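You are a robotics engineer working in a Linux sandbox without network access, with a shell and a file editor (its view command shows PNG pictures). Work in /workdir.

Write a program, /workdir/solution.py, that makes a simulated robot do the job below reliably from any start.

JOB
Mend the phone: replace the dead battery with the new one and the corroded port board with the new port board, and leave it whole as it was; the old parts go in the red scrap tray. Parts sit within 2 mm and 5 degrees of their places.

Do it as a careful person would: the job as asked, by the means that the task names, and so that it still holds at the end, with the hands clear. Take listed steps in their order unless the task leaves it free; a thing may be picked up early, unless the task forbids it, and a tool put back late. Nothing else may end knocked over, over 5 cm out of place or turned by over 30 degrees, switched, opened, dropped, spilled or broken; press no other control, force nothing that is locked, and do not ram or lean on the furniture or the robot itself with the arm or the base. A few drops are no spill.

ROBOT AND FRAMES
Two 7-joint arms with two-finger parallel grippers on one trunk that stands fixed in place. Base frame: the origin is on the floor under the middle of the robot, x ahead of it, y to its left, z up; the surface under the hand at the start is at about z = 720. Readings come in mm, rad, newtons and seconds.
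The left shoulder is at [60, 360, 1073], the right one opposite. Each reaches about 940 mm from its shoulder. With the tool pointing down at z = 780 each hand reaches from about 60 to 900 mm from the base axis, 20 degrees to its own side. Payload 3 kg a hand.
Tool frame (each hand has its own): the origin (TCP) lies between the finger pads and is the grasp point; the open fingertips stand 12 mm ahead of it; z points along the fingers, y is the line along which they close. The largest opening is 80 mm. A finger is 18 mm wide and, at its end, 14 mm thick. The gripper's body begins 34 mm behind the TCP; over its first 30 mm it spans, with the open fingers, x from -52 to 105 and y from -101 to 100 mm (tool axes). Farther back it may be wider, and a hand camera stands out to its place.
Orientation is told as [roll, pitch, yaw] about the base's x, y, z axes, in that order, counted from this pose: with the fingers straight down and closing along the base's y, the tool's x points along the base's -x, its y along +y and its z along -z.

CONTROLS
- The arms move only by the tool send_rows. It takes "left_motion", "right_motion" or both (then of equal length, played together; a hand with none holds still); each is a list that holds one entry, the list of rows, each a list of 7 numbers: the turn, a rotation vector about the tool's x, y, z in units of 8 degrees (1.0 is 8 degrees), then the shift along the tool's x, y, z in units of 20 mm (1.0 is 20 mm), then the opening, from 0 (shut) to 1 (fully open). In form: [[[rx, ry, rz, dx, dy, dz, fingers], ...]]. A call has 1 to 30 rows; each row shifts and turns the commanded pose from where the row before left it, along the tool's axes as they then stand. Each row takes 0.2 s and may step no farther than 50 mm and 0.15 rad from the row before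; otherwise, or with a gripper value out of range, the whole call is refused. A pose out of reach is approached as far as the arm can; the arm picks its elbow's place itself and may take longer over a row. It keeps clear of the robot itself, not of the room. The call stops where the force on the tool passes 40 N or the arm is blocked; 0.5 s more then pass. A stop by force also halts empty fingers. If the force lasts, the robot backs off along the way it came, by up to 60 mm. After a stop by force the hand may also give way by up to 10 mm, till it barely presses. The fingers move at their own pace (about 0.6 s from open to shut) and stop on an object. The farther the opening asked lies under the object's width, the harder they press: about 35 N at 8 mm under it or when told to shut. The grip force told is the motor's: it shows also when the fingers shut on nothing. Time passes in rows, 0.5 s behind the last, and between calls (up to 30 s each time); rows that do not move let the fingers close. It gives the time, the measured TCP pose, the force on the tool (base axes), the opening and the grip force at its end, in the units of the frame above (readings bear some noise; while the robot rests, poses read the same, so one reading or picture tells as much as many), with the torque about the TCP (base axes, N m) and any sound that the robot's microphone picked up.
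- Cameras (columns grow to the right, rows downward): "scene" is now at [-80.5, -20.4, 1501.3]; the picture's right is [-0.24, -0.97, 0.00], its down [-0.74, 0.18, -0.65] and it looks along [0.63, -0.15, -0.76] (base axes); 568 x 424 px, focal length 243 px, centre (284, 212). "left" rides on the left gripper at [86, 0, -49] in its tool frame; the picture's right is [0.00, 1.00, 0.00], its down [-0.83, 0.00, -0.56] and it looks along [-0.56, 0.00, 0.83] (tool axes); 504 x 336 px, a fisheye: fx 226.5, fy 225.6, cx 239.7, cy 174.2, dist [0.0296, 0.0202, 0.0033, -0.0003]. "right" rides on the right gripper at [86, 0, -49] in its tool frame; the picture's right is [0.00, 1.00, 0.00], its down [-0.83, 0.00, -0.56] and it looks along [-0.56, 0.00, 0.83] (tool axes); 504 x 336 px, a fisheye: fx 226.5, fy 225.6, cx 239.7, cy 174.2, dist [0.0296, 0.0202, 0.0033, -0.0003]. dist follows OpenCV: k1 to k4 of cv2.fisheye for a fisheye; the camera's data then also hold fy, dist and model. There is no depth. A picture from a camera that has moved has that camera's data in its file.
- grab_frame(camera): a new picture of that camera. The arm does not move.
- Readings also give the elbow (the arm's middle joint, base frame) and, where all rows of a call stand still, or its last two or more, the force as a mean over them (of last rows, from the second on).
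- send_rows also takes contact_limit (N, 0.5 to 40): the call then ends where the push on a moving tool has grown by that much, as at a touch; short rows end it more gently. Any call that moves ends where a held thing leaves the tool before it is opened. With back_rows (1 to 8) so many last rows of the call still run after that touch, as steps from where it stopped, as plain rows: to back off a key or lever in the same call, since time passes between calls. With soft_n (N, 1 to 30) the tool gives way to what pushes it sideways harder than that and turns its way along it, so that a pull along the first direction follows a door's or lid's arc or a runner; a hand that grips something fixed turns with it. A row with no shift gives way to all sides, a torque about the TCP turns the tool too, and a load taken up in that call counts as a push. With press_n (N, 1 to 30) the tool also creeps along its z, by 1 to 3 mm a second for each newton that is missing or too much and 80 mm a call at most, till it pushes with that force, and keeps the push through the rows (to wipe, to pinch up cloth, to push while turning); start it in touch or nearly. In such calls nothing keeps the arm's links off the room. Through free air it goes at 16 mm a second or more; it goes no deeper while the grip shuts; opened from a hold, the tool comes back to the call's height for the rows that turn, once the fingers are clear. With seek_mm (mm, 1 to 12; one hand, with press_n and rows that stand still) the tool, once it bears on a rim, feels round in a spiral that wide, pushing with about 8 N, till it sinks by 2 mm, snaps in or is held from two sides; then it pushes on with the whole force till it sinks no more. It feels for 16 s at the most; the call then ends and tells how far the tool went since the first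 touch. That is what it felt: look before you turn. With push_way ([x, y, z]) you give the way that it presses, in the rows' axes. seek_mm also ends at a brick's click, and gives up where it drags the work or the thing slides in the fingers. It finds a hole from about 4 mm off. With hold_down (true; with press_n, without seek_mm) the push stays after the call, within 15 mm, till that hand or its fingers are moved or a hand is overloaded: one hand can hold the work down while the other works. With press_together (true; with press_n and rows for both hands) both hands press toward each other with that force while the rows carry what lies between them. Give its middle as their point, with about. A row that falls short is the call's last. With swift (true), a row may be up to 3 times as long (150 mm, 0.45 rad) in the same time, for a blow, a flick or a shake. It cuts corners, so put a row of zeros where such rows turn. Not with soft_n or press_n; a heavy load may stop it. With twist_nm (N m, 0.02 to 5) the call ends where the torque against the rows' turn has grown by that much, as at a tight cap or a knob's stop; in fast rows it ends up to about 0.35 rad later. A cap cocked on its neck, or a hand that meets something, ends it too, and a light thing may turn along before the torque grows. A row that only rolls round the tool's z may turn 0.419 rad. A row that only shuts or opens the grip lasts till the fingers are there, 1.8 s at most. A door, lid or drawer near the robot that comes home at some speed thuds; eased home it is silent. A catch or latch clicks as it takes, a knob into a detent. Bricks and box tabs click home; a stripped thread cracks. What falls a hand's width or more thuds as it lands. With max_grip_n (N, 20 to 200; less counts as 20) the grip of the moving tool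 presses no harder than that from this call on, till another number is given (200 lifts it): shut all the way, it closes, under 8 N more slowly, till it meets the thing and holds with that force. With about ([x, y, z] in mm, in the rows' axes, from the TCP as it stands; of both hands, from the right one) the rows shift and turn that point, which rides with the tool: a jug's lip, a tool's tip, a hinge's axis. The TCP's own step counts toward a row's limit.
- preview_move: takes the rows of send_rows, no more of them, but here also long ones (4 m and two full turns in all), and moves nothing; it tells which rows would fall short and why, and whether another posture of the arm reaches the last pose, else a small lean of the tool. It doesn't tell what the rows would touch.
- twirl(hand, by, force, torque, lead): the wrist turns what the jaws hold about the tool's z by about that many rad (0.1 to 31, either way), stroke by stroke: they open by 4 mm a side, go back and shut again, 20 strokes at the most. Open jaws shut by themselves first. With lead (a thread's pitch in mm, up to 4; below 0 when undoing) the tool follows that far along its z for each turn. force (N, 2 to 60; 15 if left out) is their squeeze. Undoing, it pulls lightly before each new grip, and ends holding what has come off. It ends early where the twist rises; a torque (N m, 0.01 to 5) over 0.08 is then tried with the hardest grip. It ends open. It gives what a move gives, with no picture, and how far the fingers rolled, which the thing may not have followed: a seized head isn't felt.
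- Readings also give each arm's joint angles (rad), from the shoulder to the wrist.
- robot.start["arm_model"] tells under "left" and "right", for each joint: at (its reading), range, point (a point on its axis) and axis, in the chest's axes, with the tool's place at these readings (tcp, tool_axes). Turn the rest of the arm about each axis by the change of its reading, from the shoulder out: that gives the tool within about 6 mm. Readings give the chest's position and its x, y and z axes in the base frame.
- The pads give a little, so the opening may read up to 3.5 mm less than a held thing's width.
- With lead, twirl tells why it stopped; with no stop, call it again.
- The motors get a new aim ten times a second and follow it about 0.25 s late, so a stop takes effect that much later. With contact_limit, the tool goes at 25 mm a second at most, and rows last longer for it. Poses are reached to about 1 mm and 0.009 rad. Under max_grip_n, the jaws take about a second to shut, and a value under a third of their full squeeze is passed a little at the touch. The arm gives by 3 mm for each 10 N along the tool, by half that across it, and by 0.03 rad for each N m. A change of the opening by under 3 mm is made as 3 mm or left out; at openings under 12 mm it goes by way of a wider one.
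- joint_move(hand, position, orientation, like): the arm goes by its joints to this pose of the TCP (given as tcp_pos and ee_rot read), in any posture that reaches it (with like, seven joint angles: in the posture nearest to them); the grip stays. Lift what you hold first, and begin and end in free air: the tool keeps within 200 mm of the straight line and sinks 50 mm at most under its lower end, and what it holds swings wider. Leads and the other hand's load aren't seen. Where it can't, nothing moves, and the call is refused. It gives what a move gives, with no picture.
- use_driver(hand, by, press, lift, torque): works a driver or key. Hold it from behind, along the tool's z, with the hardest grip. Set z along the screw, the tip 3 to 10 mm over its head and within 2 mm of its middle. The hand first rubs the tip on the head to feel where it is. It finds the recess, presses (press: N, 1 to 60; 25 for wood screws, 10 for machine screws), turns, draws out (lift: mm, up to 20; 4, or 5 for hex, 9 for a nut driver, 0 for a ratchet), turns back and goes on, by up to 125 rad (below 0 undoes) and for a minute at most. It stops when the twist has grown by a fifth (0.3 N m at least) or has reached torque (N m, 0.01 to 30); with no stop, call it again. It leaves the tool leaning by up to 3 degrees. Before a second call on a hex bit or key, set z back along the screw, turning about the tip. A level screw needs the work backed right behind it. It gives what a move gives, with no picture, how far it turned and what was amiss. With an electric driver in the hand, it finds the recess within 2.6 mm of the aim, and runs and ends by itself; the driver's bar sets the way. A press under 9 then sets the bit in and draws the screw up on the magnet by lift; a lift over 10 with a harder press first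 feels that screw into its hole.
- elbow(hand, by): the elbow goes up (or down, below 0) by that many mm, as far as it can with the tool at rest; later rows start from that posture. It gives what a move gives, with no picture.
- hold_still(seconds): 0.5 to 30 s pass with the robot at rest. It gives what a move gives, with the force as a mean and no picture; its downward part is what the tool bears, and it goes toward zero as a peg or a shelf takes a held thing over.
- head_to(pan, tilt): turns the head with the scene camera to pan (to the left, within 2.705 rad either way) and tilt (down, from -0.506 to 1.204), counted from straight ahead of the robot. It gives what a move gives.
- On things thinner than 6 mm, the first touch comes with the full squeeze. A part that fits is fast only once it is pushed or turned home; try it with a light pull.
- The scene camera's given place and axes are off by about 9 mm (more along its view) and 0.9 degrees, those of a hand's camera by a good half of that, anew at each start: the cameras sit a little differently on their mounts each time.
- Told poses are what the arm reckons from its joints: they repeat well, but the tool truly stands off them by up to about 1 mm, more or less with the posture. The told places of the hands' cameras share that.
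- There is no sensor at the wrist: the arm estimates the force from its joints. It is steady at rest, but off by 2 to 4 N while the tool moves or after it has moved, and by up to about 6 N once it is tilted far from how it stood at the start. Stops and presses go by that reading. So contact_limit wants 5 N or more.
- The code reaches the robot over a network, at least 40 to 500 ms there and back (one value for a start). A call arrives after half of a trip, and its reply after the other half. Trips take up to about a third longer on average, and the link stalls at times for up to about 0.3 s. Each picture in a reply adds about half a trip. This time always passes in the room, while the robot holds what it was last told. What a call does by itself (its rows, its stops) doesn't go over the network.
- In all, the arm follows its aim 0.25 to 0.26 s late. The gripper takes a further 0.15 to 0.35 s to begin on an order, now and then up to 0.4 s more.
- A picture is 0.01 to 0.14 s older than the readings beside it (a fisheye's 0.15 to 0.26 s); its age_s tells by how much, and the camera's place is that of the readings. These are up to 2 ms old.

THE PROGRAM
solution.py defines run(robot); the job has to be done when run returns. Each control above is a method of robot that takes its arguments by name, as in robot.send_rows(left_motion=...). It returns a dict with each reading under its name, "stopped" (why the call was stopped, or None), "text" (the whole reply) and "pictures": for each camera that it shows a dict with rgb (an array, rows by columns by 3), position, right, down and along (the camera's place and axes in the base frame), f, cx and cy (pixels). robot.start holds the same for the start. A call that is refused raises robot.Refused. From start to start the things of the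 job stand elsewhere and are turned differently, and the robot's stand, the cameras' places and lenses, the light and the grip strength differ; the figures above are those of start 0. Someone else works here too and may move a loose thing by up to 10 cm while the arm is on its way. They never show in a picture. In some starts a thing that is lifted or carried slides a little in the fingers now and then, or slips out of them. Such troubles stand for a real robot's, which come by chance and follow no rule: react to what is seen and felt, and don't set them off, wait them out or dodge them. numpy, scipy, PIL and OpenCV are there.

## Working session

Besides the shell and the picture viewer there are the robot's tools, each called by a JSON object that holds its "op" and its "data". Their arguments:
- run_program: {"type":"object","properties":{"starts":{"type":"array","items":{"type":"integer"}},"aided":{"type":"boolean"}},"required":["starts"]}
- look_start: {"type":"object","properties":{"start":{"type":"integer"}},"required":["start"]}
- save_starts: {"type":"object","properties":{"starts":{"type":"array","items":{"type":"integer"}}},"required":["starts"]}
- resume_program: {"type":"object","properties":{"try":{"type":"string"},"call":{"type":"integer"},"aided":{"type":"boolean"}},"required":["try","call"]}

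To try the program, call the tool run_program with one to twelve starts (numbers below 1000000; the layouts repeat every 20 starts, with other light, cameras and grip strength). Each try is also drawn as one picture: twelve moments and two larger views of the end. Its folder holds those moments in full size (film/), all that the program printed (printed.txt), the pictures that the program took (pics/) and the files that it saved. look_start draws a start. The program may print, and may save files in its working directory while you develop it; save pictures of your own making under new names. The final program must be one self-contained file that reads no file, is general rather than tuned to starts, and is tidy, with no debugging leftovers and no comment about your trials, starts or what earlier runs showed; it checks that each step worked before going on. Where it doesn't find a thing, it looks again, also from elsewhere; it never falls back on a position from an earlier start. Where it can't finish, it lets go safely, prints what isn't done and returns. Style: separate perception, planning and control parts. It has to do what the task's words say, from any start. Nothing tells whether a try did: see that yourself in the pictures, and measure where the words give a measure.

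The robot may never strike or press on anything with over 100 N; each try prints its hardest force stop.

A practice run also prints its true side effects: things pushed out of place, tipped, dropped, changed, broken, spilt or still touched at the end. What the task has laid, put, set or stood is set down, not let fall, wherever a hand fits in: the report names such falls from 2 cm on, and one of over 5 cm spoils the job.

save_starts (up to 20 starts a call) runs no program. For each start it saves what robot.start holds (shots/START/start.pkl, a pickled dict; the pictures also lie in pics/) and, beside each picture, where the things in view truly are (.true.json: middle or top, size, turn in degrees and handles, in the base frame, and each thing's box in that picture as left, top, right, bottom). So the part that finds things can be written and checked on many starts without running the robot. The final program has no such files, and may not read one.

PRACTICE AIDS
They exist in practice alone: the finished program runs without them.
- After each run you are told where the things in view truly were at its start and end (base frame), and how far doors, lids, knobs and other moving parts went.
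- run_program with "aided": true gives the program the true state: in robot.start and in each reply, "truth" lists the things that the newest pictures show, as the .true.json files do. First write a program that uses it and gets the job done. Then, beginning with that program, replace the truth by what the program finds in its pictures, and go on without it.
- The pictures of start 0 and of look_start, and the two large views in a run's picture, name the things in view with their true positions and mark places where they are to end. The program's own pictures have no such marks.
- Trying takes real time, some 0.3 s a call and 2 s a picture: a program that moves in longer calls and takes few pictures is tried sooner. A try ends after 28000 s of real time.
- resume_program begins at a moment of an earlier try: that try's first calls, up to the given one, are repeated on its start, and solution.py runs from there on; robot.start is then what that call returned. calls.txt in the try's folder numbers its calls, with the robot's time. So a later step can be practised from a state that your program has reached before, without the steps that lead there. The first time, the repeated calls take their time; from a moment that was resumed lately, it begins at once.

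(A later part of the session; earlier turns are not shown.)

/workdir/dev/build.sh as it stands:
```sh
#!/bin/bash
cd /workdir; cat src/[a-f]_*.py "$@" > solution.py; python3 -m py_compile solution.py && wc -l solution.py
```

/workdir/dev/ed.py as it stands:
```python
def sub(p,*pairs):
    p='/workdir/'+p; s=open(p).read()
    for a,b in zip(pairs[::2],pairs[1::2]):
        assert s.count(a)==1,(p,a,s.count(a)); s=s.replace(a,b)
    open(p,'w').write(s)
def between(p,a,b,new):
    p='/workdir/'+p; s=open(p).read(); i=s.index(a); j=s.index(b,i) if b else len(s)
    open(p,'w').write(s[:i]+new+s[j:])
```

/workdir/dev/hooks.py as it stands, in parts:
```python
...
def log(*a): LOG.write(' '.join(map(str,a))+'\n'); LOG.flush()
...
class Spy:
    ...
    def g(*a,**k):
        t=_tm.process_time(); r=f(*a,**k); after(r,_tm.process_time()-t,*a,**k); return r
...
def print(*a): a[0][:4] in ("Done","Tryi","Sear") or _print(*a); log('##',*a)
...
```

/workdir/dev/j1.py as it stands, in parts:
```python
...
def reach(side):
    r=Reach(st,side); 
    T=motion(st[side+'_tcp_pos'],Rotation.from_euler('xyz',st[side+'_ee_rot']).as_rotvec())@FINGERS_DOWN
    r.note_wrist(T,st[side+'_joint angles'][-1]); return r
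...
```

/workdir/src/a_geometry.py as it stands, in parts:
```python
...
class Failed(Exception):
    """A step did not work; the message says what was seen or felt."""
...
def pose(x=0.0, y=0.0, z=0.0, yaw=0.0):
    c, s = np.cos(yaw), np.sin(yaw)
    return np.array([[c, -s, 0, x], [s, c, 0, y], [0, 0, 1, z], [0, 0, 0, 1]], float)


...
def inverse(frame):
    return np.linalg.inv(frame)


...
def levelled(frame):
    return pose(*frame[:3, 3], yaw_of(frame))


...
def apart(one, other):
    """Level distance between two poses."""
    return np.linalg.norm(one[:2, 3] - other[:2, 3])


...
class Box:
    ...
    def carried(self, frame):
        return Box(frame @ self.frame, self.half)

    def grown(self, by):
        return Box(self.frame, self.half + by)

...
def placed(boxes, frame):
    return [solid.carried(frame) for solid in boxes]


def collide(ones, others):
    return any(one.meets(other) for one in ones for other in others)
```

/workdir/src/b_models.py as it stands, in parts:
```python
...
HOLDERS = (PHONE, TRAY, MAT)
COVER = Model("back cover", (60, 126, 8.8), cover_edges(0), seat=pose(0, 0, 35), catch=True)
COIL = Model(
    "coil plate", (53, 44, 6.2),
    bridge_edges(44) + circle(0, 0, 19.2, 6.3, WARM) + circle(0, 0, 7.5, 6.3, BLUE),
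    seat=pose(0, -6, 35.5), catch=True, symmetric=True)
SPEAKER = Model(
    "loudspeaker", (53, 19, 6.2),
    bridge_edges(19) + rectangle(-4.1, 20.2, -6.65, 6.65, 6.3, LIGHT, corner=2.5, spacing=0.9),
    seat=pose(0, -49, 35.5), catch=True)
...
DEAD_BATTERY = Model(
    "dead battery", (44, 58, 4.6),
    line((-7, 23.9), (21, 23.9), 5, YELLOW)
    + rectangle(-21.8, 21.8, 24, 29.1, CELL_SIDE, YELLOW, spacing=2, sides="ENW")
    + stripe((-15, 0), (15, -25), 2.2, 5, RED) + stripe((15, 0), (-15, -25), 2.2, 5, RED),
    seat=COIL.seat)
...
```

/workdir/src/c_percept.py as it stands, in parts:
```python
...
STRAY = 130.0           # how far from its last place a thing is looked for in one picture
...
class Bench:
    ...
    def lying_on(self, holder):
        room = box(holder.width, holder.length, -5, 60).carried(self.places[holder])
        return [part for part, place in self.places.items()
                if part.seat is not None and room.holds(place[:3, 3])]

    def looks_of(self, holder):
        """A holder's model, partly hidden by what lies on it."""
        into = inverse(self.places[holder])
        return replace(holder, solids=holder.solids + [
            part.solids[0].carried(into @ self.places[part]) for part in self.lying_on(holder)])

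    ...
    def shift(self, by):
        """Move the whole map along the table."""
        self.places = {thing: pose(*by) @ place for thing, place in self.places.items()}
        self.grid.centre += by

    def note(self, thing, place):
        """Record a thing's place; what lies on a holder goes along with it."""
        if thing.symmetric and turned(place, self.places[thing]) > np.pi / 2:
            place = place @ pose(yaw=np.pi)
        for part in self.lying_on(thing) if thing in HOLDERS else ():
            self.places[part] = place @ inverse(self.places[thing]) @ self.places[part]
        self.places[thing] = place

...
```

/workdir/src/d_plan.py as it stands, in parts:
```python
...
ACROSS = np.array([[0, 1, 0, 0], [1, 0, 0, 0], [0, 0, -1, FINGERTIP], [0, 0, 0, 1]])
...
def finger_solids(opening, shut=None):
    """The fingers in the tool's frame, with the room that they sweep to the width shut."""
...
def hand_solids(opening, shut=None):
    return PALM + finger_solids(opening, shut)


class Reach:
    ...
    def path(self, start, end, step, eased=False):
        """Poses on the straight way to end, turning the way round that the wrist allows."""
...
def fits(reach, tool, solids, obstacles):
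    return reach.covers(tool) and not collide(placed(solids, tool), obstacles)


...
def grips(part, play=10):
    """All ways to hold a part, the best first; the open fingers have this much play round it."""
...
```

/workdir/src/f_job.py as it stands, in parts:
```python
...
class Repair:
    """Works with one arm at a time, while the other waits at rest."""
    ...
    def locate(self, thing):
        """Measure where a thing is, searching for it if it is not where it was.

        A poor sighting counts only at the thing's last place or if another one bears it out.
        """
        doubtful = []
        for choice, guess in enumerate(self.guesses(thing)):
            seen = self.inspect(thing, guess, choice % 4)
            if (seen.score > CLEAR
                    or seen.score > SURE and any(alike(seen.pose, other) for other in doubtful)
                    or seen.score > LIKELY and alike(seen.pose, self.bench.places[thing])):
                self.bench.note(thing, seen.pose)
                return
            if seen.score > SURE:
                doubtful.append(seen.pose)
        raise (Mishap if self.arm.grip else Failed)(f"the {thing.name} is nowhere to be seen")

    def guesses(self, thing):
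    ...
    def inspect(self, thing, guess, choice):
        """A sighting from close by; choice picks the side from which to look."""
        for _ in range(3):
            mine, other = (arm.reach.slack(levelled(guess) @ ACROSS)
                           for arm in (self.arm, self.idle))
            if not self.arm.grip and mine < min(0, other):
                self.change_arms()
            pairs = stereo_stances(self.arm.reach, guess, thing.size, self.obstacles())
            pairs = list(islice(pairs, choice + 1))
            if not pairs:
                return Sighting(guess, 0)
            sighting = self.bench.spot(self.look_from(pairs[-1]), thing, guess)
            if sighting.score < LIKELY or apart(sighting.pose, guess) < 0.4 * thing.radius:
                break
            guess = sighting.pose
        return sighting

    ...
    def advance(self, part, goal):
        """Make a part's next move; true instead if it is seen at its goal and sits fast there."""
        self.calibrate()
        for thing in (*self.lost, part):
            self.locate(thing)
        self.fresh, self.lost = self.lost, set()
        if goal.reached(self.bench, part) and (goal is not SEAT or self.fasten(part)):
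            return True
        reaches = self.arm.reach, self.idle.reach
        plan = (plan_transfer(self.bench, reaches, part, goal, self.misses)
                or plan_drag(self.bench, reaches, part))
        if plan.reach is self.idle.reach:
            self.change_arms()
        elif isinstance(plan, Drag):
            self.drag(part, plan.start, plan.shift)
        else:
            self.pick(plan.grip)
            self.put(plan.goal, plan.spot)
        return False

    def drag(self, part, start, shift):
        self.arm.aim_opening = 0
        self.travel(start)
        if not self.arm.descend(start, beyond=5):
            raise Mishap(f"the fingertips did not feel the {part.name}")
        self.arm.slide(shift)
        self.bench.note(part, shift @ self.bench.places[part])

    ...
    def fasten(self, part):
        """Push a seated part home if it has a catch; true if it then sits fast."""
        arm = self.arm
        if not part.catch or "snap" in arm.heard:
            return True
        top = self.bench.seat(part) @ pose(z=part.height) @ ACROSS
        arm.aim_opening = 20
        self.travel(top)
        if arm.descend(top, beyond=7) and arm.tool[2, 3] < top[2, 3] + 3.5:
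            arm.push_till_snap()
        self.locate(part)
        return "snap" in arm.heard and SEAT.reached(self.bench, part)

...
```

```bash
cd /workdir && cat > dev/mv.py <<'EOF'
# things that jumped while nothing held them
import glob,re,numpy as np
for f in sorted(glob.glob('/workdir/runs/0*/log.txt')):
    last={}; n=0; tcp=None; g=0; pg=0; hist=[]
    for l in open(f):
        m=re.match(r'(\d+) t\d+ \w n\d+ \[(.*?)\].* g(\d+) ',l)
        if m: n=int(m[1]); tcp=np.array(m[2].split(),float); hist.append(int(m[3]))
        m=re.match(r'\s+truth (.*?) \[(.*)\]',l)
        if m:
            v=np.array(m[2].split(),float); o=last.get(m[1]); last[m[1]]=v
            far=np.hypot(*(v[:2]-tcp[:2]))
            if o is None:
                if far>25 and m[1] not in ('dead battery','corroded port board'): print(f[14:26],n,m[1],'first',v,'hand',round(far),hist[-3:])
            elif np.hypot(*(v-o)[:2])>20 and abs(v[2]-o[2])<2.5 and far>25: print(f[14:26],n,m[1],round(np.hypot(*(v-o)[:2])),'turn',v[3]-o[3],'z',v[2],'hand',round(far),hist[-3:])
EOF
python3 dev/mv.py | sed 's/  */ /g' | cut -c1-130
```

```text
011_start0/l 5 red scrap tray first [ 805. -143. 734. -180. 0.] hand 164 [0, 0, 0]
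011_start0/l 5 charge port board first [1008. -183. 732. 163. 0.] hand 365 [0, 0, 0]
011_start0/l 6 charge port board 65 turn -175.0 z 732.0 hand 349 [0, 0, 0]
011_start0/l 6 charge port board 65 turn 175.0 z 732.0 hand 365 [0, 0, 0]
011_start0/l 6 charge port board 65 turn -175.0 z 732.0 hand 349 [0, 0, 0]
011_start0/l 6 charge port board 65 turn 175.0 z 732.0 hand 365 [0, 0, 0]
011_start0/l 8 charge port board 65 turn -175.0 z 732.0 hand 404 [0, 0, 0]
011_start0/l 8 charge port board 65 turn 175.0 z 732.0 hand 418 [0, 0, 0]
011_start0/l 8 charge port board 65 turn -175.0 z 732.0 hand 404 [0, 0, 0]
011_start0/l 10 charge port board 65 turn 175.0 z 732.0 hand 431 [0, 0, 0]
011_start0/l 12 charge port board 65 turn -175.0 z 732.0 hand 410 [0, 0, 0]
011_start0/l 12 charge port board 65 turn 175.0 z 732.0 hand 430 [0, 0, 0]
011_start0/l 21 back cover first [610. -18. 759. 180. 0.] hand 29 [0, 0, 0]
011_start0/l 21 clamped phone first [610. -27. 740. 180. 0.] hand 38 [0, 0, 0]
011_start7/l 1 red scrap tray first [843. 255. 734. -90. 0.] hand 764 [0]
011_start7/l 1 camera bezel first [ 638. 552. 731. -108. 0.] hand 945 [0]
011_start7/l 1 camera bezel 57 turn 185.0 z 731.0 hand 961 [0]
011_start7/l 1 dual sim holder first [756. 552. 731. -92. 0.] hand 983 [0]
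011_start7/l 1 charge port board first [ 883. 458. 732. -107. 0.] hand 955 [0]
011_start7/l 6 dual sim holder 94 turn 179.0 z 731.0 hand 369 [0, 0, 0]
011_start7/l 6 charge port board 65 turn 185.0 z 732.0 hand 376 [0, 0, 0]
011_start7/l 6 camera bezel 110 turn -155.0 z 731.0 hand 389 [0, 0, 0]
011_start7/l 6 charge port board 65 turn -185.0 z 732.0 hand 392 [0, 0, 0]
011_start7/l 6 charge port board 65 turn 185.0 z 732.0 hand 376 [0, 0, 0]
011_start7/l 6 charge port board 65 turn -185.0 z 732.0 hand 392 [0, 0, 0]
011_start7/l 10 charge port board 65 turn 185.0 z 732.0 hand 414 [0, 0, 0]
011_start7/l 10 charge port board 65 turn -185.0 z 732.0 hand 433 [0, 0, 0]
011_start7/l 10 charge port board 65 turn 185.0 z 732.0 hand 414 [0, 0, 0]
011_start7/l 10 charge port board 65 turn -185.0 z 732.0 hand 433 [0, 0, 0]
011_start7/l 12 charge port board 65 turn 185.0 z 732.0 hand 412 [0, 0, 0]
011_start7/l 12 charge port board 65 turn -185.0 z 732.0 hand 432 [0, 0, 0]
011_start7/l 12 charge port board 65 turn 185.0 z 732.0 hand 412 [0, 0, 0]
011_start7/l 12 charge port board 65 turn -185.0 z 732.0 hand 432 [0, 0, 0]
011_start7/l 14 charge port board 65 turn 185.0 z 732.0 hand 413 [0, 0, 0]
011_start7/l 14 charge port board 65 turn -185.0 z 732.0 hand 433 [0, 0, 0]
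011_start7/l 14 charge port board 65 turn 185.0 z 732.0 hand 413 [0, 0, 0]
011_start7/l 14 charge port board 65 turn -185.0 z 732.0 hand 433 [0, 0, 0]
011_start7/l 16 charge port board 65 turn 185.0 z 732.0 hand 414 [0, 0, 0]
011_start7/l 16 charge port board 65 turn -185.0 z 732.0 hand 434 [0, 0, 0]
011_start7/l 16 charge port board 65 turn 185.0 z 732.0 hand 414 [0, 0, 0]
011_start7/l 16 charge port board 65 turn -185.0 z 732.0 hand 434 [0, 0, 0]
011_start7/l 18 charge port board 65 turn 185.0 z 732.0 hand 416 [0, 0, 0]
011_start7/l 18 charge port board 65 turn -185.0 z 732.0 hand 436 [0, 0, 0]
011_start7/l 18 charge port board 65 turn 185.0 z 732.0 hand 416 [0, 0, 0]
011_start7/l 18 charge port board 65 turn -185.0 z 732.0 hand 436 [0, 0, 0]
011_start7/l 20 charge port board 65 turn 185.0 z 732.0 hand 415 [0, 0, 0]
011_start7/l 20 charge port board 65 turn -185.0 z 732.0 hand 437 [0, 0, 0]
011_start7/l 21 charge port board 65 turn 185.0 z 732.0 hand 414 [0, 0, 0]
011_start7/l 21 charge port board 65 turn -185.0 z 732.0 hand 438 [0, 0, 0]
011_start7/l 22 charge port board 65 turn 185.0 z 732.0 hand 414 [0, 0, 0]
011_start7/l 22 charge port board 65 turn -185.0 z 732.0 hand 438 [0, 0, 0]
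011_start7/l 23 charge port board 65 turn 185.0 z 732.0 hand 414 [0, 0, 0]
011_start7/l 23 charge port board 65 turn -185.0 z 732.0 hand 438 [0, 0, 0]
011_start7/l 24 charge port board 65 turn 185.0 z 732.0 hand 414 [0, 0, 0]
011_start7/l 24 charge port board 65 turn -185.0 z 732.0 hand 437 [0, 0, 0]
011_start7/l 25 charge port board 65 turn 185.0 z 732.0 hand 198 [0, 0, 0]
011_start7/l 25 charge port board 65 turn -185.0 z 732.0 hand 200 [0, 0, 0]
011_start7/l 25 dual sim holder 114 turn 3.0 z 731.0 hand 289 [0, 0, 0]
011_start7/l 25 dual sim holder 63 turn -191.0 z 731.0 hand 292 [0, 0, 0]
011_start7/l 25 dual sim holder 130 turn 9.0 z 731.0 hand 302 [0, 0, 0]
011_start7/l 25 charge port board 65 turn 185.0 z 732.0 hand 198 [0, 0, 0]
011_start7/l 25 charge port board 65 turn -185.0 z 732.0 hand 200 [0, 0, 0]
011_start7/l 25 dual sim holder 94 turn 179.0 z 731.0 hand 214 [0, 0, 0]
011_start7/l 25 dual sim holder 114 turn 3.0 z 731.0 hand 289 [0, 0, 0]
011_start7/l 25 dual sim holder 63 turn -191.0 z 731.0 hand 292 [0, 0, 0]
011_start7/l 25 dual sim holder 130 turn 9.0 z 731.0 hand 302 [0, 0, 0]
011_start7/l 27 charge port board 65 turn 185.0 z 732.0 hand 252 [0, 0, 0]
011_start7/l 27 charge port board 65 turn -185.0 z 732.0 hand 256 [0, 0, 0]
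011_start7/l 27 dual sim holder 94 turn 179.0 z 731.0 hand 262 [0, 0, 0]
011_start7/l 27 dual sim holder 114 turn 3.0 z 731.0 hand 344 [0, 0, 0]
011_start7/l 27 dual sim holder 63 turn -191.0 z 731.0 hand 348 [0, 0, 0]
011_start7/l 27 dual sim holder 130 turn 9.0 z 731.0 hand 353 [0, 0, 0]
011_start7/l 27 charge port board 65 turn 185.0 z 732.0 hand 252 [0, 0, 0]
011_start7/l 27 charge port board 65 turn -185.0 z 732.0 hand 256 [0, 0, 0]
011_start7/l 27 dual sim holder 94 turn 179.0 z 731.0 hand 262 [0, 0, 0]
011_start7/l 27 dual sim holder 114 turn 3.0 z 731.0 hand 344 [0, 0, 0]
011_start7/l 27 dual sim holder 63 turn -191.0 z 731.0 hand 348 [0, 0, 0]
011_start7/l 27 dual sim holder 130 turn 9.0 z 731.0 hand 353 [0, 0, 0]
011_start7/l 29 charge port board 65 turn 185.0 z 732.0 hand 177 [0, 0, 0]
011_start7/l 29 charge port board 65 turn -185.0 z 732.0 hand 180 [0, 0, 0]
011_start7/l 29 dual sim holder 94 turn 179.0 z 731.0 hand 193 [0, 0, 0]
011_start7/l 29 dual sim holder 114 turn 3.0 z 731.0 hand 268 [0, 0, 0]
011_start7/l 29 dual sim holder 63 turn -191.0 z 731.0 hand 271 [0, 0, 0]
011_start7/l 29 dual sim holder 130 turn 9.0 z 731.0 hand 281 [0, 0, 0]
011_start7/l 29 camera bezel 110 turn 155.0 z 731.0 hand 304 [0, 0, 0]
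011_start7/l 29 charge port board 65 turn 185.0 z 732.0 hand 177 [0, 0, 0]
011_start7/l 29 charge port board 65 turn -185.0 z 732.0 hand 180 [0, 0, 0]
011_start7/l 29 dual sim holder 94 turn 179.0 z 731.0 hand 193 [0, 0, 0]
011_start7/l 29 dual sim holder 114 turn 3.0 z 731.0 hand 268 [0, 0, 0]
011_start7/l 29 dual sim holder 63 turn -191.0 z 731.0 hand 271 [0, 0, 0]
011_start7/l 29 camera bezel 110 turn -155.0 z 731.0 hand 272 [0, 0, 0]
011_start7/l 29 dual sim holder 130 turn 9.0 z 731.0 hand 281 [0, 0, 0]
011_start7/l 29 camera bezel 110 turn 155.0 z 731.0 hand 304 [0, 0, 0]
011_start7/l 31 charge port board 65 turn 185.0 z 732.0 hand 232 [0, 0, 0]
011_start7/l 31 charge port board 65 turn -185.0 z 732.0 hand 236 [0, 0, 0]
011_start7/l 31 dual sim holder 94 turn 179.0 z 731.0 hand 241 [0, 0, 0]
011_start7/l 31 camera bezel 110 turn -155.0 z 731.0 hand 304 [0, 0, 0]
011_start7/l 31 dual sim holder 114 turn 3.0 z 731.0 hand 323 [0, 0, 0]
011_start7/l 31 dual sim holder 63 turn -191.0 z 731.0 hand 328 [0, 0, 0]
011_start7/l 31 dual sim holder 130 turn 9.0 z 731.0 hand 332 [0, 0, 0]
011_start7/l 31 charge port board 65 turn 185.0 z 732.0 hand 232 [0, 0, 0]
011_start7/l 31 charge port board 65 turn -185.0 z 732.0 hand 236 [0, 0, 0]
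011_start7/l 31 dual sim holder 94 turn 179.0 z 731.0 hand 241 [0, 0, 0]
011_start7/l 31 dual sim holder 114 turn 3.0 z 731.0 hand 323 [0, 0, 0]
011_start7/l 31 dual sim holder 63 turn -191.0 z 731.0 hand 328 [0, 0, 0]
011_start7/l 31 dual sim holder 130 turn 9.0 z 731.0 hand 332 [0, 0, 0]
011_start7/l 33 charge port board 65 turn 185.0 z 732.0 hand 226 [0, 0, 0]
011_start7/l 33 charge port board 65 turn -185.0 z 732.0 hand 229 [0, 0, 0]
011_start7/l 33 dual sim holder 94 turn 179.0 z 731.0 hand 239 [0, 0, 0]
011_start7/l 33 dual sim holder 114 turn 3.0 z 731.0 hand 318 [0, 0, 0]
011_start7/l 33 dual sim holder 63 turn -191.0 z 731.0 hand 321 [0, 0, 0]
011_start7/l 33 dual sim holder 130 turn 9.0 z 731.0 hand 329 [0, 0, 0]
011_start7/l 33 charge port board 65 turn 185.0 z 732.0 hand 226 [0, 0, 0]
011_start7/l 33 charge port board 65 turn -185.0 z 732.0 hand 229 [0, 0, 0]
011_start7/l 33 dual sim holder 94 turn 179.0 z 731.0 hand 239 [0, 0, 0]
011_start7/l 33 dual sim holder 114 turn 3.0 z 731.0 hand 318 [0, 0, 0]
011_start7/l 33 dual sim holder 63 turn -191.0 z 731.0 hand 321 [0, 0, 0]
011_start7/l 33 dual sim holder 130 turn 9.0 z 731.0 hand 329 [0, 0, 0]
011_start7/l 35 charge port board 65 turn 185.0 z 732.0 hand 178 [0, 0, 0]
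011_start7/l 35 charge port board 65 turn -185.0 z 732.0 hand 179 [0, 0, 0]
011_start7/l 35 dual sim holder 94 turn 179.0 z 731.0 hand 197 [0, 0, 0]
011_start7/l 35 dual sim holder 114 turn 3.0 z 731.0 hand 269 [0, 0, 0]
011_start7/l 35 dual sim holder 63 turn -191.0 z 731.0 hand 271 [0, 0, 0]
011_start7/l 35 dual sim holder 130 turn 9.0 z 731.0 hand 284 [0, 0, 0]
011_start7/l 35 charge port board 65 turn 185.0 z 732.0 hand 178 [0, 0, 0]
011_start7/l 35 charge port board 65 turn -185.0 z 732.0 hand 179 [0, 0, 0]
011_start7/l 35 dual sim holder 94 turn 179.0 z 731.0 hand 197 [0, 0, 0]
011_start7/l 35 dual sim holder 114 turn 3.0 z 731.0 hand 269 [0, 0, 0]
011_start7/l 35 dual sim holder 63 turn -191.0 z 731.0 hand 271 [0, 0, 0]
011_start7/l 35 dual sim holder 130 turn 9.0 z 731.0 hand 284 [0, 0, 0]
011_start7/l 37 charge port board 65 turn 185.0 z 732.0 hand 232 [0, 0, 0]
011_start7/l 37 charge port board 65 turn -185.0 z 732.0 hand 235 [0, 0, 0]
011_start7/l 37 dual sim holder 94 turn 179.0 z 731.0 hand 243 [0, 0, 0]
011_start7/l 37 dual sim holder 114 turn 3.0 z 731.0 hand 324 [0, 0, 0]
011_start7/l 37 dual sim holder 63 turn -191.0 z 731.0 hand 327 [0, 0, 0]
011_start7/l 37 dual sim holder 130 turn 9.0 z 731.0 hand 334 [0, 0, 0]
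011_start7/l 37 charge port board 65 turn 185.0 z 732.0 hand 232 [0, 0, 0]
011_start7/l 37 charge port board 65 turn -185.0 z 732.0 hand 235 [0, 0, 0]
011_start7/l 37 dual sim holder 94 turn 179.0 z 731.0 hand 243 [0, 0, 0]
011_start7/l 37 dual sim holder 114 turn 3.0 z 731.0 hand 324 [0, 0, 0]
011_start7/l 37 dual sim holder 63 turn -191.0 z 731.0 hand 327 [0, 0, 0]
011_start7/l 37 dual sim holder 130 turn 9.0 z 731.0 hand 334 [0, 0, 0]
011_start7/l 39 dual sim holder 94 turn 179.0 z 731.0 hand 371 [0, 0, 0]
011_start7/l 39 charge port board 65 turn 185.0 z 732.0 hand 385 [0, 0, 0]
011_start7/l 39 charge port board 65 turn -185.0 z 732.0 hand 408 [0, 0, 0]
011_start7/l 39 charge port board 65 turn 185.0 z 732.0 hand 385 [0, 0, 0]
011_start7/l 39 charge port board 65 turn -185.0 z 732.0 hand 408 [0, 0, 0]
011_start7/l 43 charge port board 65 turn 185.0 z 732.0 hand 414 [0, 0, 0]
011_start7/l 43 charge port board 65 turn -185.0 z 732.0 hand 433 [0, 0, 0]
011_start7/l 44 charge port board 65 turn 185.0 z 732.0 hand 414 [0, 0, 0]
011_start7/l 44 charge port board 65 turn -185.0 z 732.0 hand 433 [0, 0, 0]
011_start7/l 45 charge port board 65 turn 185.0 z 732.0 hand 414 [0, 0, 0]
011_start7/l 45 charge port board 65 turn -185.0 z 732.0 hand 433 [0, 0, 0]
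011_start7/l 46 charge port board 65 turn 185.0 z 732.0 hand 414 [0, 0, 0]
011_start7/l 46 charge port board 65 turn -185.0 z 732.0 hand 433 [0, 0, 0]
011_start7/l 47 charge port board 65 turn 185.0 z 732.0 hand 387 [0, 0, 0]
011_start7/l 47 charge port board 65 turn -185.0 z 732.0 hand 409 [0, 0, 0]
011_start7/l 47 charge port board 65 turn 185.0 z 732.0 hand 387 [0, 0, 0]
011_start7/l 47 charge port board 65 turn -185.0 z 732.0 hand 409 [0, 0, 0]
011_start7/l 51 charge port board 65 turn 185.0 z 732.0 hand 413 [0, 0, 0]
011_start7/l 51 charge port board 65 turn -185.0 z 732.0 hand 432 [0, 0, 0]
011_start7/l 52 charge port board 65 turn 185.0 z 732.0 hand 413 [0, 0, 0]
011_start7/l 52 charge port board 65 turn -185.0 z 732.0 hand 432 [0, 0, 0]
011_start7/l 53 charge port board 65 turn 185.0 z 732.0 hand 413 [0, 0, 0]
011_start7/l 53 charge port board 65 turn -185.0 z 732.0 hand 432 [0, 0, 0]
011_start7/l 54 charge port board 65 turn 185.0 z 732.0 hand 413 [0, 0, 0]
011_start7/l 54 charge port board 65 turn -185.0 z 732.0 hand 432 [0, 0, 0]
011_start7/l 55 charge port board 65 turn 185.0 z 732.0 hand 387 [0, 0, 0]
011_start7/l 55 charge port board 65 turn -185.0 z 732.0 hand 408 [0, 0, 0]
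011_start7/l 55 charge port board 65 turn 185.0 z 732.0 hand 387 [0, 0, 0]
011_start7/l 55 charge port board 65 turn -185.0 z 732.0 hand 408 [0, 0, 0]
011_start7/l 59 charge port board 65 turn 185.0 z 732.0 hand 413 [0, 0, 0]
011_start7/l 59 charge port board 65 turn -185.0 z 732.0 hand 432 [0, 0, 0]
011_start7/l 60 charge port board 65 turn 185.0 z 732.0 hand 414 [0, 0, 0]
011_start7/l 60 charge port board 65 turn -185.0 z 732.0 hand 432 [0, 0, 0]
011_start7/l 61 charge port board 65 turn 185.0 z 732.0 hand 413 [0, 0, 0]
011_start7/l 61 charge port board 65 turn -185.0 z 732.0 hand 432 [0, 0, 0]
011_start7/l 62 charge port board 65 turn 185.0 z 732.0 hand 414 [0, 0, 0]
011_start7/l 62 charge port board 65 turn -185.0 z 732.0 hand 433 [0, 0, 0]
011_start7/l 63 charge port board 65 turn 185.0 z 732.0 hand 386 [0, 0, 0]
011_start7/l 63 charge port board 65 turn -185.0 z 732.0 hand 408 [0, 0, 0]
011_start7/l 63 charge port board 65 turn 185.0 z 732.0 hand 386 [0, 0, 0]
011_start7/l 63 charge port board 65 turn -185.0 z 732.0 hand 408 [0, 0, 0]
011_start7/l 67 charge port board 65 turn 185.0 z 732.0 hand 413 [0, 0, 0]
011_start7/l 67 charge port board 65 turn -185.0 z 732.0 hand 433 [0, 0, 0]
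011_start7/l 68 charge port board 65 turn 185.0 z 732.0 hand 413 [0, 0, 0]
011_start7/l 68 charge port board 65 turn -185.0 z 732.0 hand 433 [0, 0, 0]
011_start7/l 69 charge port board 65 turn 185.0 z 732.0 hand 413 [0, 0, 0]
011_start7/l 69 charge port board 65 turn -185.0 z 732.0 hand 433 [0, 0, 0]
011_start7/l 70 charge port board 65 turn 185.0 z 732.0 hand 413 [0, 0, 0]
011_start7/l 70 charge port board 65 turn -185.0 z 732.0 hand 433 [0, 0, 0]
011_start7/l 71 charge port board 65 turn 185.0 z 732.0 hand 413 [0, 0, 17]
011_start7/l 71 charge port board 65 turn -185.0 z 732.0 hand 433 [0, 0, 17]
011_start7/l 72 charge port board 65 turn 185.0 z 732.0 hand 413 [0, 17, 18]
011_start7/l 72 charge port board 65 turn -185.0 z 732.0 hand 434 [0, 17, 18]
011_start7/l 73 charge port board 65 turn 185.0 z 732.0 hand 297 [17, 18, 18]
011_start7/l 73 charge port board 65 turn -185.0 z 732.0 hand 334 [17, 18, 18]
011_start7/l 73 camera bezel 110 turn 155.0 z 731.0 hand 349 [17, 18, 18]
011_start7/l 73 camera bezel 57 turn -185.0 z 731.0 hand 350 [17, 18, 18]
011_start7/l 73 dual sim holder 94 turn -179.0 z 731.0 hand 360 [17, 18, 18]
011_start7/l 73 camera bezel 92 turn 30.0 z 731.0 hand 259 [17, 18, 18]
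011_start7/l 73 dual sim holder 94 turn 179.0 z 731.0 hand 270 [17, 18, 18]
011_start7/l 73 charge port board 65 turn 185.0 z 732.0 hand 297 [17, 18, 18]
011_start7/l 73 charge port board 65 turn -185.0 z 732.0 hand 334 [17, 18, 18]
011_start7/l 75 charge port board 65 turn 185.0 z 732.0 hand 298 [18, 18, 19]
011_start7/l 75 charge port board 65 turn -185.0 z 732.0 hand 335 [18, 18, 19]
011_start7/l 76 charge port board 65 turn 185.0 z 732.0 hand 298 [18, 19, 19]
011_start7/l 76 charge port board 65 turn -185.0 z 732.0 hand 335 [18, 19, 19]
011_start7/l 77 charge port board 65 turn 185.0 z 732.0 hand 298 [19, 19, 18]
011_start7/l 77 charge port board 65 turn -185.0 z 732.0 hand 335 [19, 19, 18]
011_start7/l 78 charge port board 65 turn 185.0 z 732.0 hand 298 [19, 18, 0]
011_start7/l 78 charge port board 65 turn -185.0 z 732.0 hand 335 [19, 18, 0]
011_start7/l 79 charge port board 65 turn 185.0 z 732.0 hand 279 [18, 0, 0]
011_start7/l 79 camera bezel 92 turn -30.0 z 731.0 hand 320 [18, 0, 0]
011_start7/l 79 camera bezel 92 turn 30.0 z 731.0 hand 228 [18, 0, 0]
011_start7/l 79 camera bezel 92 turn -30.0 z 731.0 hand 320 [18, 0, 0]
011_start7/l 81 camera bezel 92 turn 30.0 z 731.0 hand 282 [0, 0, 0]
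011_start7/l 83 charge port board 65 turn -185.0 z 732.0 hand 322 [0, 0, 0]
011_start7/l 83 charge port board 65 turn 185.0 z 732.0 hand 290 [0, 0, 0]
011_start7/l 83 charge port board 65 turn -185.0 z 732.0 hand 322 [0, 0, 0]
011_start7/l 85 charge port board 65 turn 185.0 z 732.0 hand 269 [0, 0, 0]
011_start7/l 85 charge port board 65 turn -185.0 z 732.0 hand 310 [0, 0, 0]
011_start7/l 85 charge port board 65 turn 185.0 z 732.0 hand 269 [0, 0, 0]
011_start7/l 85 charge port board 65 turn -185.0 z 732.0 hand 310 [0, 0, 0]
011_start7/l 87 charge port board 65 turn 185.0 z 732.0 hand 322 [0, 0, 0]
011_start7/l 129 charge port board 65 turn -185.0 z 732.0 hand 426 [0, 0, 0]
011_start7/l 129 charge port board 65 turn 185.0 z 732.0 hand 398 [0, 0, 0]
011_start7/l 217 clamped phone first [727. 59. 740. -90. 0.] hand 37 [0, 1, 0]
011_start7/l 259 charge port board 65 turn -185.0 z 732.0 hand 422 [0, 0, 0]
011_start7/l 259 charge port board 65 turn 185.0 z 732.0 hand 394 [0, 0, 0]
011_start7/l 267 charge port board 65 turn -185.0 z 732.0 hand 442 [0, 0, 0]
011_start7/l 267 charge port board 65 turn 185.0 z 732.0 hand 414 [0, 0, 0]
011_start7/l 299 charge port board 65 turn -185.0 z 732.0 hand 369 [0, 0, 0]
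011_start7/l 299 charge port board 65 turn 185.0 z 732.0 hand 359 [0, 0, 0]
011_start7/l 299 charge port board 65 turn -185.0 z 732.0 hand 369 [0, 0, 0]
011_start7/l 301 charge port board 65 turn 185.0 z 732.0 hand 379 [0, 0, 0]
011_start7/l 301 charge port board 65 turn -185.0 z 732.0 hand 409 [0, 0, 0]
011_start7/l 301 charge port board 65 turn 185.0 z 732.0 hand 379 [0, 0, 0]
011_start7/l 353 charge port board 65 turn -185.0 z 732.0 hand 422 [0, 0, 0]
011_start7/l 353 charge port board 65 turn 185.0 z 732.0 hand 394 [0, 0, 0]
011_start7/l 361 charge port board 65 turn -185.0 z 732.0 hand 441 [0, 0, 0]
011_start7/l 361 charge port board 65 turn 185.0 z 732.0 hand 414 [0, 0, 0]
011_start7/l 389 charge port board 65 turn -185.0 z 732.0 hand 371 [0, 0, 0]
011_start7/l 389 charge port board 65 turn 185.0 z 732.0 hand 361 [0, 0, 0]
011_start7/l 389 charge port board 65 turn -185.0 z 732.0 hand 371 [0, 0, 0]
011_start7/l 391 charge port board 65 turn 185.0 z 732.0 hand 378 [0, 0, 0]
011_start7/l 391 charge port board 65 turn -185.0 z 732.0 hand 409 [0, 0, 0]
011_start7/l 391 charge port board 65 turn 185.0 z 732.0 hand 378 [0, 0, 0]
011_start7/l 399 charge port board 65 turn -185.0 z 732.0 hand 378 [0, 0, 0]
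011_start7/l 400 charge port board 65 turn 185.0 z 732.0 hand 368 [0, 0, 0]
011_start7/l 400 charge port board 65 turn -185.0 z 732.0 hand 378 [0, 0, 0]
011_start7/l 400 charge port board 65 turn 185.0 z 732.0 hand 368 [0, 0, 0]
011_start7/l 400 charge port board 65 turn -185.0 z 732.0 hand 378 [0, 0, 0]
011_start7/l 402 charge port board 65 turn 185.0 z 732.0 hand 377 [0, 0, 0]
011_start7/l 402 charge port board 65 turn -185.0 z 732.0 hand 407 [0, 0, 0]
011_start7/l 403 charge port board 65 turn 185.0 z 732.0 hand 377 [0, 0, 0]
011_start7/l 403 charge port board 65 turn -185.0 z 732.0 hand 407 [0, 0, 0]
011_start7/l 403 charge port board 65 turn 185.0 z 732.0 hand 377 [0, 0, 0]
011_start7/l 412 charge port board 65 turn -185.0 z 732.0 hand 404 [0, 0, 0]
011_start7/l 412 charge port board 65 turn 185.0 z 732.0 hand 393 [0, 0, 0]
011_start7/l 412 charge port board 65 turn -185.0 z 732.0 hand 404 [0, 0, 0]
011_start7/l 414 charge port board 65 turn 185.0 z 732.0 hand 380 [0, 0, 0]
011_start7/l 414 charge port board 65 turn -185.0 z 732.0 hand 408 [0, 0, 0]
011_start7/l 415 charge port board 65 turn 185.0 z 732.0 hand 380 [0, 0, 0]
011_start7/l 415 charge port board 65 turn -185.0 z 732.0 hand 409 [0, 0, 0]
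011_start7/l 415 charge port board 65 turn 185.0 z 732.0 hand 380 [0, 0, 0]
011_start7/l 497 charge port board 65 turn -185.0 z 732.0 hand 421 [0, 0, 0]
011_start7/l 497 charge port board 65 turn 185.0 z 732.0 hand 394 [0, 0, 0]
011_start7/l 509 charge port board 65 turn -185.0 z 732.0 hand 440 [0, 0, 0]
011_start7/l 509 charge port board 65 turn 185.0 z 732.0 hand 412 [0, 0, 0]
011_start7/l 532 charge port board 65 turn -185.0 z 732.0 hand 384 [0, 0, 0]
011_start7/l 533 charge port board 65 turn 185.0 z 732.0 hand 361 [0, 0, 0]
011_start7/l 533 charge port board 65 turn -185.0 z 732.0 hand 371 [0, 0, 0]
011_start7/l 533 charge port board 65 turn 185.0 z 732.0 hand 361 [0, 0, 0]
011_start7/l 533 charge port board 65 turn -185.0 z 732.0 hand 371 [0, 0, 0]
011_start7/l 535 charge port board 65 turn 185.0 z 732.0 hand 378 [0, 0, 0]
011_start7/l 535 charge port board 65 turn -185.0 z 732.0 hand 409 [0, 0, 0]
011_start7/l 535 charge port board 65 turn 185.0 z 732.0 hand 378 [0, 0, 0]
011_start7/l 543 charge port board 65 turn -185.0 z 732.0 hand 376 [0, 0, 0]
011_start7/l 544 charge port board 65 turn 185.0 z 732.0 hand 367 [0, 0, 0]
011_start7/l 544 charge port board 65 turn -185.0 z 732.0 hand 376 [0, 0, 0]
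011_start7/l 544 charge port board 65 turn 185.0 z 732.0 hand 367 [0, 0, 0]
011_start7/l 544 charge port board 65 turn -185.0 z 732.0 hand 376 [0, 0, 0]
011_start7/l 546 charge port board 65 turn 185.0 z 732.0 hand 377 [0, 0, 0]
011_start7/l 546 charge port board 65 turn -185.0 z 732.0 hand 407 [0, 0, 0]
011_start7/l 547 charge port board 65 turn 185.0 z 732.0 hand 377 [0, 0, 0]
011_start7/l 547 charge port board 65 turn -185.0 z 732.0 hand 407 [0, 0, 0]
011_start7/l 547 charge port board 65 turn 185.0 z 732.0 hand 377 [0, 0, 0]
011_start7/l 556 charge port board 65 turn -185.0 z 732.0 hand 405 [0, 0, 0]
011_start7/l 556 charge port board 65 turn 185.0 z 732.0 hand 393 [0, 0, 0]
011_start7/l 556 charge port board 65 turn -185.0 z 732.0 hand 405 [0, 0, 0]
011_start7/l 558 charge port board 65 turn 185.0 z 732.0 hand 380 [0, 0, 0]
011_start7/l 559 charge port board 65 turn -185.0 z 732.0 hand 409 [0, 0, 0]
011_start7/l 559 charge port board 65 turn 185.0 z 732.0 hand 380 [0, 0, 0]
011_start7/l 571 charge port board 65 turn -185.0 z 732.0 hand 405 [0, 0, 0]
011_start7/l 571 charge port board 65 turn 185.0 z 732.0 hand 376 [0, 0, 0]
011_start7/l 581 charge port board 65 turn -185.0 z 732.0 hand 410 [0, 0, 0]
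011_start7/l 581 charge port board 65 turn 185.0 z 732.0 hand 385 [0, 0, 0]
011_start7/l 598 charge port board 65 turn -185.0 z 732.0 hand 412 [0, 0, 0]
011_start7/l 599 charge port board 65 turn 185.0 z 732.0 hand 387 [0, 0, 0]
011_start7/l 599 charge port board 65 turn -185.0 z 732.0 hand 412 [0, 0, 0]
011_start7/l 599 charge port board 65 turn 185.0 z 732.0 hand 387 [0, 0, 0]
011_start7/l 623 charge port board 65 turn -185.0 z 732.0 hand 409 [0, 0, 0]
011_start7/l 623 charge port board 65 turn 185.0 z 732.0 hand 385 [0, 0, 0]
011_start7/l 631 charge port board 65 turn -185.0 z 732.0 hand 320 [0, 0, 0]
011_start7/l 631 charge port board 65 turn 185.0 z 732.0 hand 297 [0, 0, 0]
011_start7/l 631 charge port board 65 turn -185.0 z 732.0 hand 320 [0, 0, 0]
011_start7/l 633 charge port board 65 turn 185.0 z 732.0 hand 393 [0, 0, 0]
011_start7/l 633 charge port board 65 turn -185.0 z 732.0 hand 425 [0, 0, 0]
011_start7/l 633 charge port board 65 turn 185.0 z 732.0 hand 393 [0, 0, 0]
011_start7/l 641 charge port board 65 turn -185.0 z 732.0 hand 299 [0, 0, 0]
011_start7/l 641 charge port board 65 turn 185.0 z 732.0 hand 272 [0, 0, 0]
011_start7/l 641 charge port board 65 turn -185.0 z 732.0 hand 299 [0, 0, 0]
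011_start7/l 643 charge port board 65 turn 185.0 z 732.0 hand 399 [0, 0, 0]
011_start7/l 643 charge port board 65 turn -185.0 z 732.0 hand 431 [0, 0, 0]
011_start7/l 643 charge port board 65 turn 185.0 z 732.0 hand 399 [0, 0, 0]
011_start7/l 651 charge port board 65 turn -185.0 z 732.0 hand 312 [0, 0, 0]
011_start7/l 652 charge port board 65 turn 185.0 z 732.0 hand 279 [0, 0, 0]
011_start7/l 652 charge port board 65 turn -185.0 z 732.0 hand 312 [0, 0, 0]
011_start7/l 652 charge port board 65 turn 185.0 z 732.0 hand 279 [0, 0, 0]
011_start7/l 652 charge port board 65 turn -185.0 z 732.0 hand 312 [0, 0, 0]
011_start7/l 652 camera bezel 110 turn 155.0 z 731.0 hand 342 [0, 0, 0]
011_start7/l 654 camera bezel 110 turn -155.0 z 731.0 hand 364 [0, 0, 0]
011_start7/l 654 charge port board 65 turn 185.0 z 732.0 hand 405 [0, 0, 0]
011_start7/l 654 charge port board 65 turn -185.0 z 732.0 hand 437 [0, 0, 0]
011_start7/l 655 charge port board 65 turn 185.0 z 732.0 hand 405 [0, 0, 0]
011_start7/l 655 charge port board 65 turn -185.0 z 732.0 hand 437 [0, 0, 0]
011_start7/l 655 charge port board 65 turn 185.0 z 732.0 hand 405 [0, 0, 0]
012_start7/l 211 red scrap tray first [836. 255. 734. -90. 0.] hand 46 [17, 18, 0]
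013_start10/ 127 red scrap tray first [ 850. -243. 734. 180. 0.] hand 41 [19, 19, 0]
013_start10/ 247 back cover 72 turn -2.0 z 724.0 hand 72 [0, 0, 0]
013_start18/ 124 back cover 91 turn -3.0 z 724.0 hand 137 [0, 0, 0]
015_start10/ 123 red scrap tray first [ 851. -242. 734. -180. 0.] hand 42 [20, 19, 0]
015_start12/ 225 coil plate 87 turn 344.0 z 723.0 hand 127 [0, 0, 0]
015_start14/ 122 red scrap tray first [ 802. -143. 734. 180. 0.] hand 32 [18, 18, 0]
015_start14/ 214 coil plate 52 turn 360.0 z 723.0 hand 49 [0, 0, 0]
015_start27/ 205 loudspeaker 81 turn 0.0 z 723.0 hand 82 [0, 0, 0]
015_start5/l 129 red scrap tray first [ 849. -142. 734. -180. 0.] hand 35 [18, 17, 0]
016_start102 219 coil plate 77 turn 360.0 z 723.0 hand 129 [0, 0, 0]
017_start205 144 red scrap tray first [ 848. -142. 734. -180. 0.] hand 34 [18, 18, 0]
017_start209 358 back cover 77 turn 17.0 z 734.0 hand 65 [17, 18, 0]
017_start219 147 back cover 68 turn 358.0 z 724.0 hand 145 [20, 19, 0]
019_start204 241 loudspeaker 63 turn -351.0 z 732.0 hand 60 [18, 17, 0]
019_start208 246 loudspeaker 146 turn 20.0 z 734.0 hand 61 [20, 20, 0]
023_start400 147 clamped phone first [ 606. -26. 740. -178. 0.] hand 58 [0, 19, 0]
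023_start401 143 loudspeaker 73 turn 0.0 z 723.0 hand 27 [0, 0, 0]
023_start403 157 back cover 69 turn 360.0 z 724.0 hand 71 [0, 0, 0]
023_start410 193 loudspeaker 94 turn 0.0 z 723.0 hand 94 [0, 0, 0]
023_start416 152 back cover 68 turn 0.0 z 724.0 hand 149 [0, 0, 0]
025_start407 486 new port board 40 turn 16.0 z 757.0 hand 52 [19, 19, 0]
025_start407 486 new battery 28 turn 16.0 z 758.0 hand 87 [19, 19, 0]
025_start407 486 loudspeaker 41 turn 32.0 z 761.0 hand 52 [19, 19, 0]
025_start407 486 clamped phone first [723. 36. 740. -73. 0.] hand 102 [19, 19, 0]
025_start407 488 loudspeaker 20 turn 34.0 z 761.0 hand 130 [0, 0, 0]
025_start408 185 loudspeaker 62 turn -3.0 z 723.0 hand 75 [0, 0, 0]
025_start408 406 coil plate 78 turn -2.0 z 736.0 hand 26 [20, 19, 1]
025_start410 192 red scrap tray first [ 850. -243. 734. -180. 0.] hand 49 [18, 18, 0]
```

```bash
cd /workdir && cat > /tmp/e2.py <<'EOF'
import sys; sys.path.insert(0,'/workdir/dev')
from ed import *
sub('src/f_job.py',
'"""Measure where a thing is, searching for it if it is not where it was.','"""Measure where a thing is, searching for it if it is not where it was; true if found.',
'''                self.bench.note(thing, seen.pose)
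                return
''','''                self.bench.note(thing, seen.pose)
                return True
''',
'''        raise (Mishap if self.arm.grip else Failed)(f"the {thing.name} is nowhere to be seen")
''','''        return False
''',
'if not self.arm.grip and mine < min(0, other):','if mine < min(0, other):',
'''        for thing in (*self.lost, part):
            self.locate(thing)
''','''        # Where the fingers missed the part, another one may have come to lie in their way.
        neighbours = self.bench.neighbours(part) if self.misses else []
        for thing in (*self.lost, *neighbours, part):
            if not self.locate(thing) and thing not in neighbours:
                raise Failed(f"the {thing.name} is nowhere to be seen")
''',
'''        self.locate(part)
        return "snap" in arm.heard and''','''        return self.locate(part) and "snap" in arm.heard and''')
sub('src/c_percept.py','''    def looks_of(self, holder):''','''    def neighbours(self, part):
        """The loose parts that may have strayed up to this one."""
        kept = [other for holder in HOLDERS for other in self.lying_on(holder)]
        return [other for other, place in self.places.items()
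                if other.seat is not None and other not in (part, *kept)
                and apart(place, self.places[part]) < part.radius + other.radius + STRAY]

    def looks_of(self, holder):''')
EOF
python3 /tmp/e2.py; cat > dev/crowd.py <<'EOF'

# ---- practice only: slide one parked part up to another, and forget it
_adv3=Repair.advance; _crowded=[]
def _crowd(s):
    rng=np.random.default_rng(int(s.robot.start['pictures']['scene']['rgb'].sum())+2); b=s.bench
    for k in range(6000):
        i,j=rng.permutation(3)[:2]; mover,victim=(COVER,COIL,SPEAKER)[i],(COVER,COIL,SPEAKER)[j]
        if i>j and k<4000: continue
        a=rng.uniform(0,6.3); d=rng.uniform(30,105); shift=pose(d*np.cos(a),d*np.sin(a)); place=b.places[mover]; body=mover.solids[0].carried(place)
        g=next(grips(victim))
        if not collide([body.carried(shift).grown([-5,-5,0])],placed(finger_solids(g.opening),b.places[victim]@g.hold)): continue
        start=levelled(place@pose(z=mover.height))@ACROSS; obs=b.solids(without=mover)
        solids=[*hand_solids(0),body.grown([1,1,-1]).carried(inverse(start))]
        if all(fits(s.arm.reach,t,solids,obs) for t in s.arm.reach.path(start,shift@start,5)):
            log('   DRAG-CROWD',mover.name,'to',victim.name,round(d)); s.drag(mover,start,shift); b.places[mover]=place; return
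    log('   DRAG-CROWD none')
def _adv4(s,part,goal):
    if part is DEAD_BATTERY and not _crowded: _crowded.append(1); _crowd(s)
    return _adv3(s,part,goal)
Repair.advance=_adv4
EOF
dev/build.sh dev/hooks.py dev/crowd.py
```

```text
1596 solution.py
```

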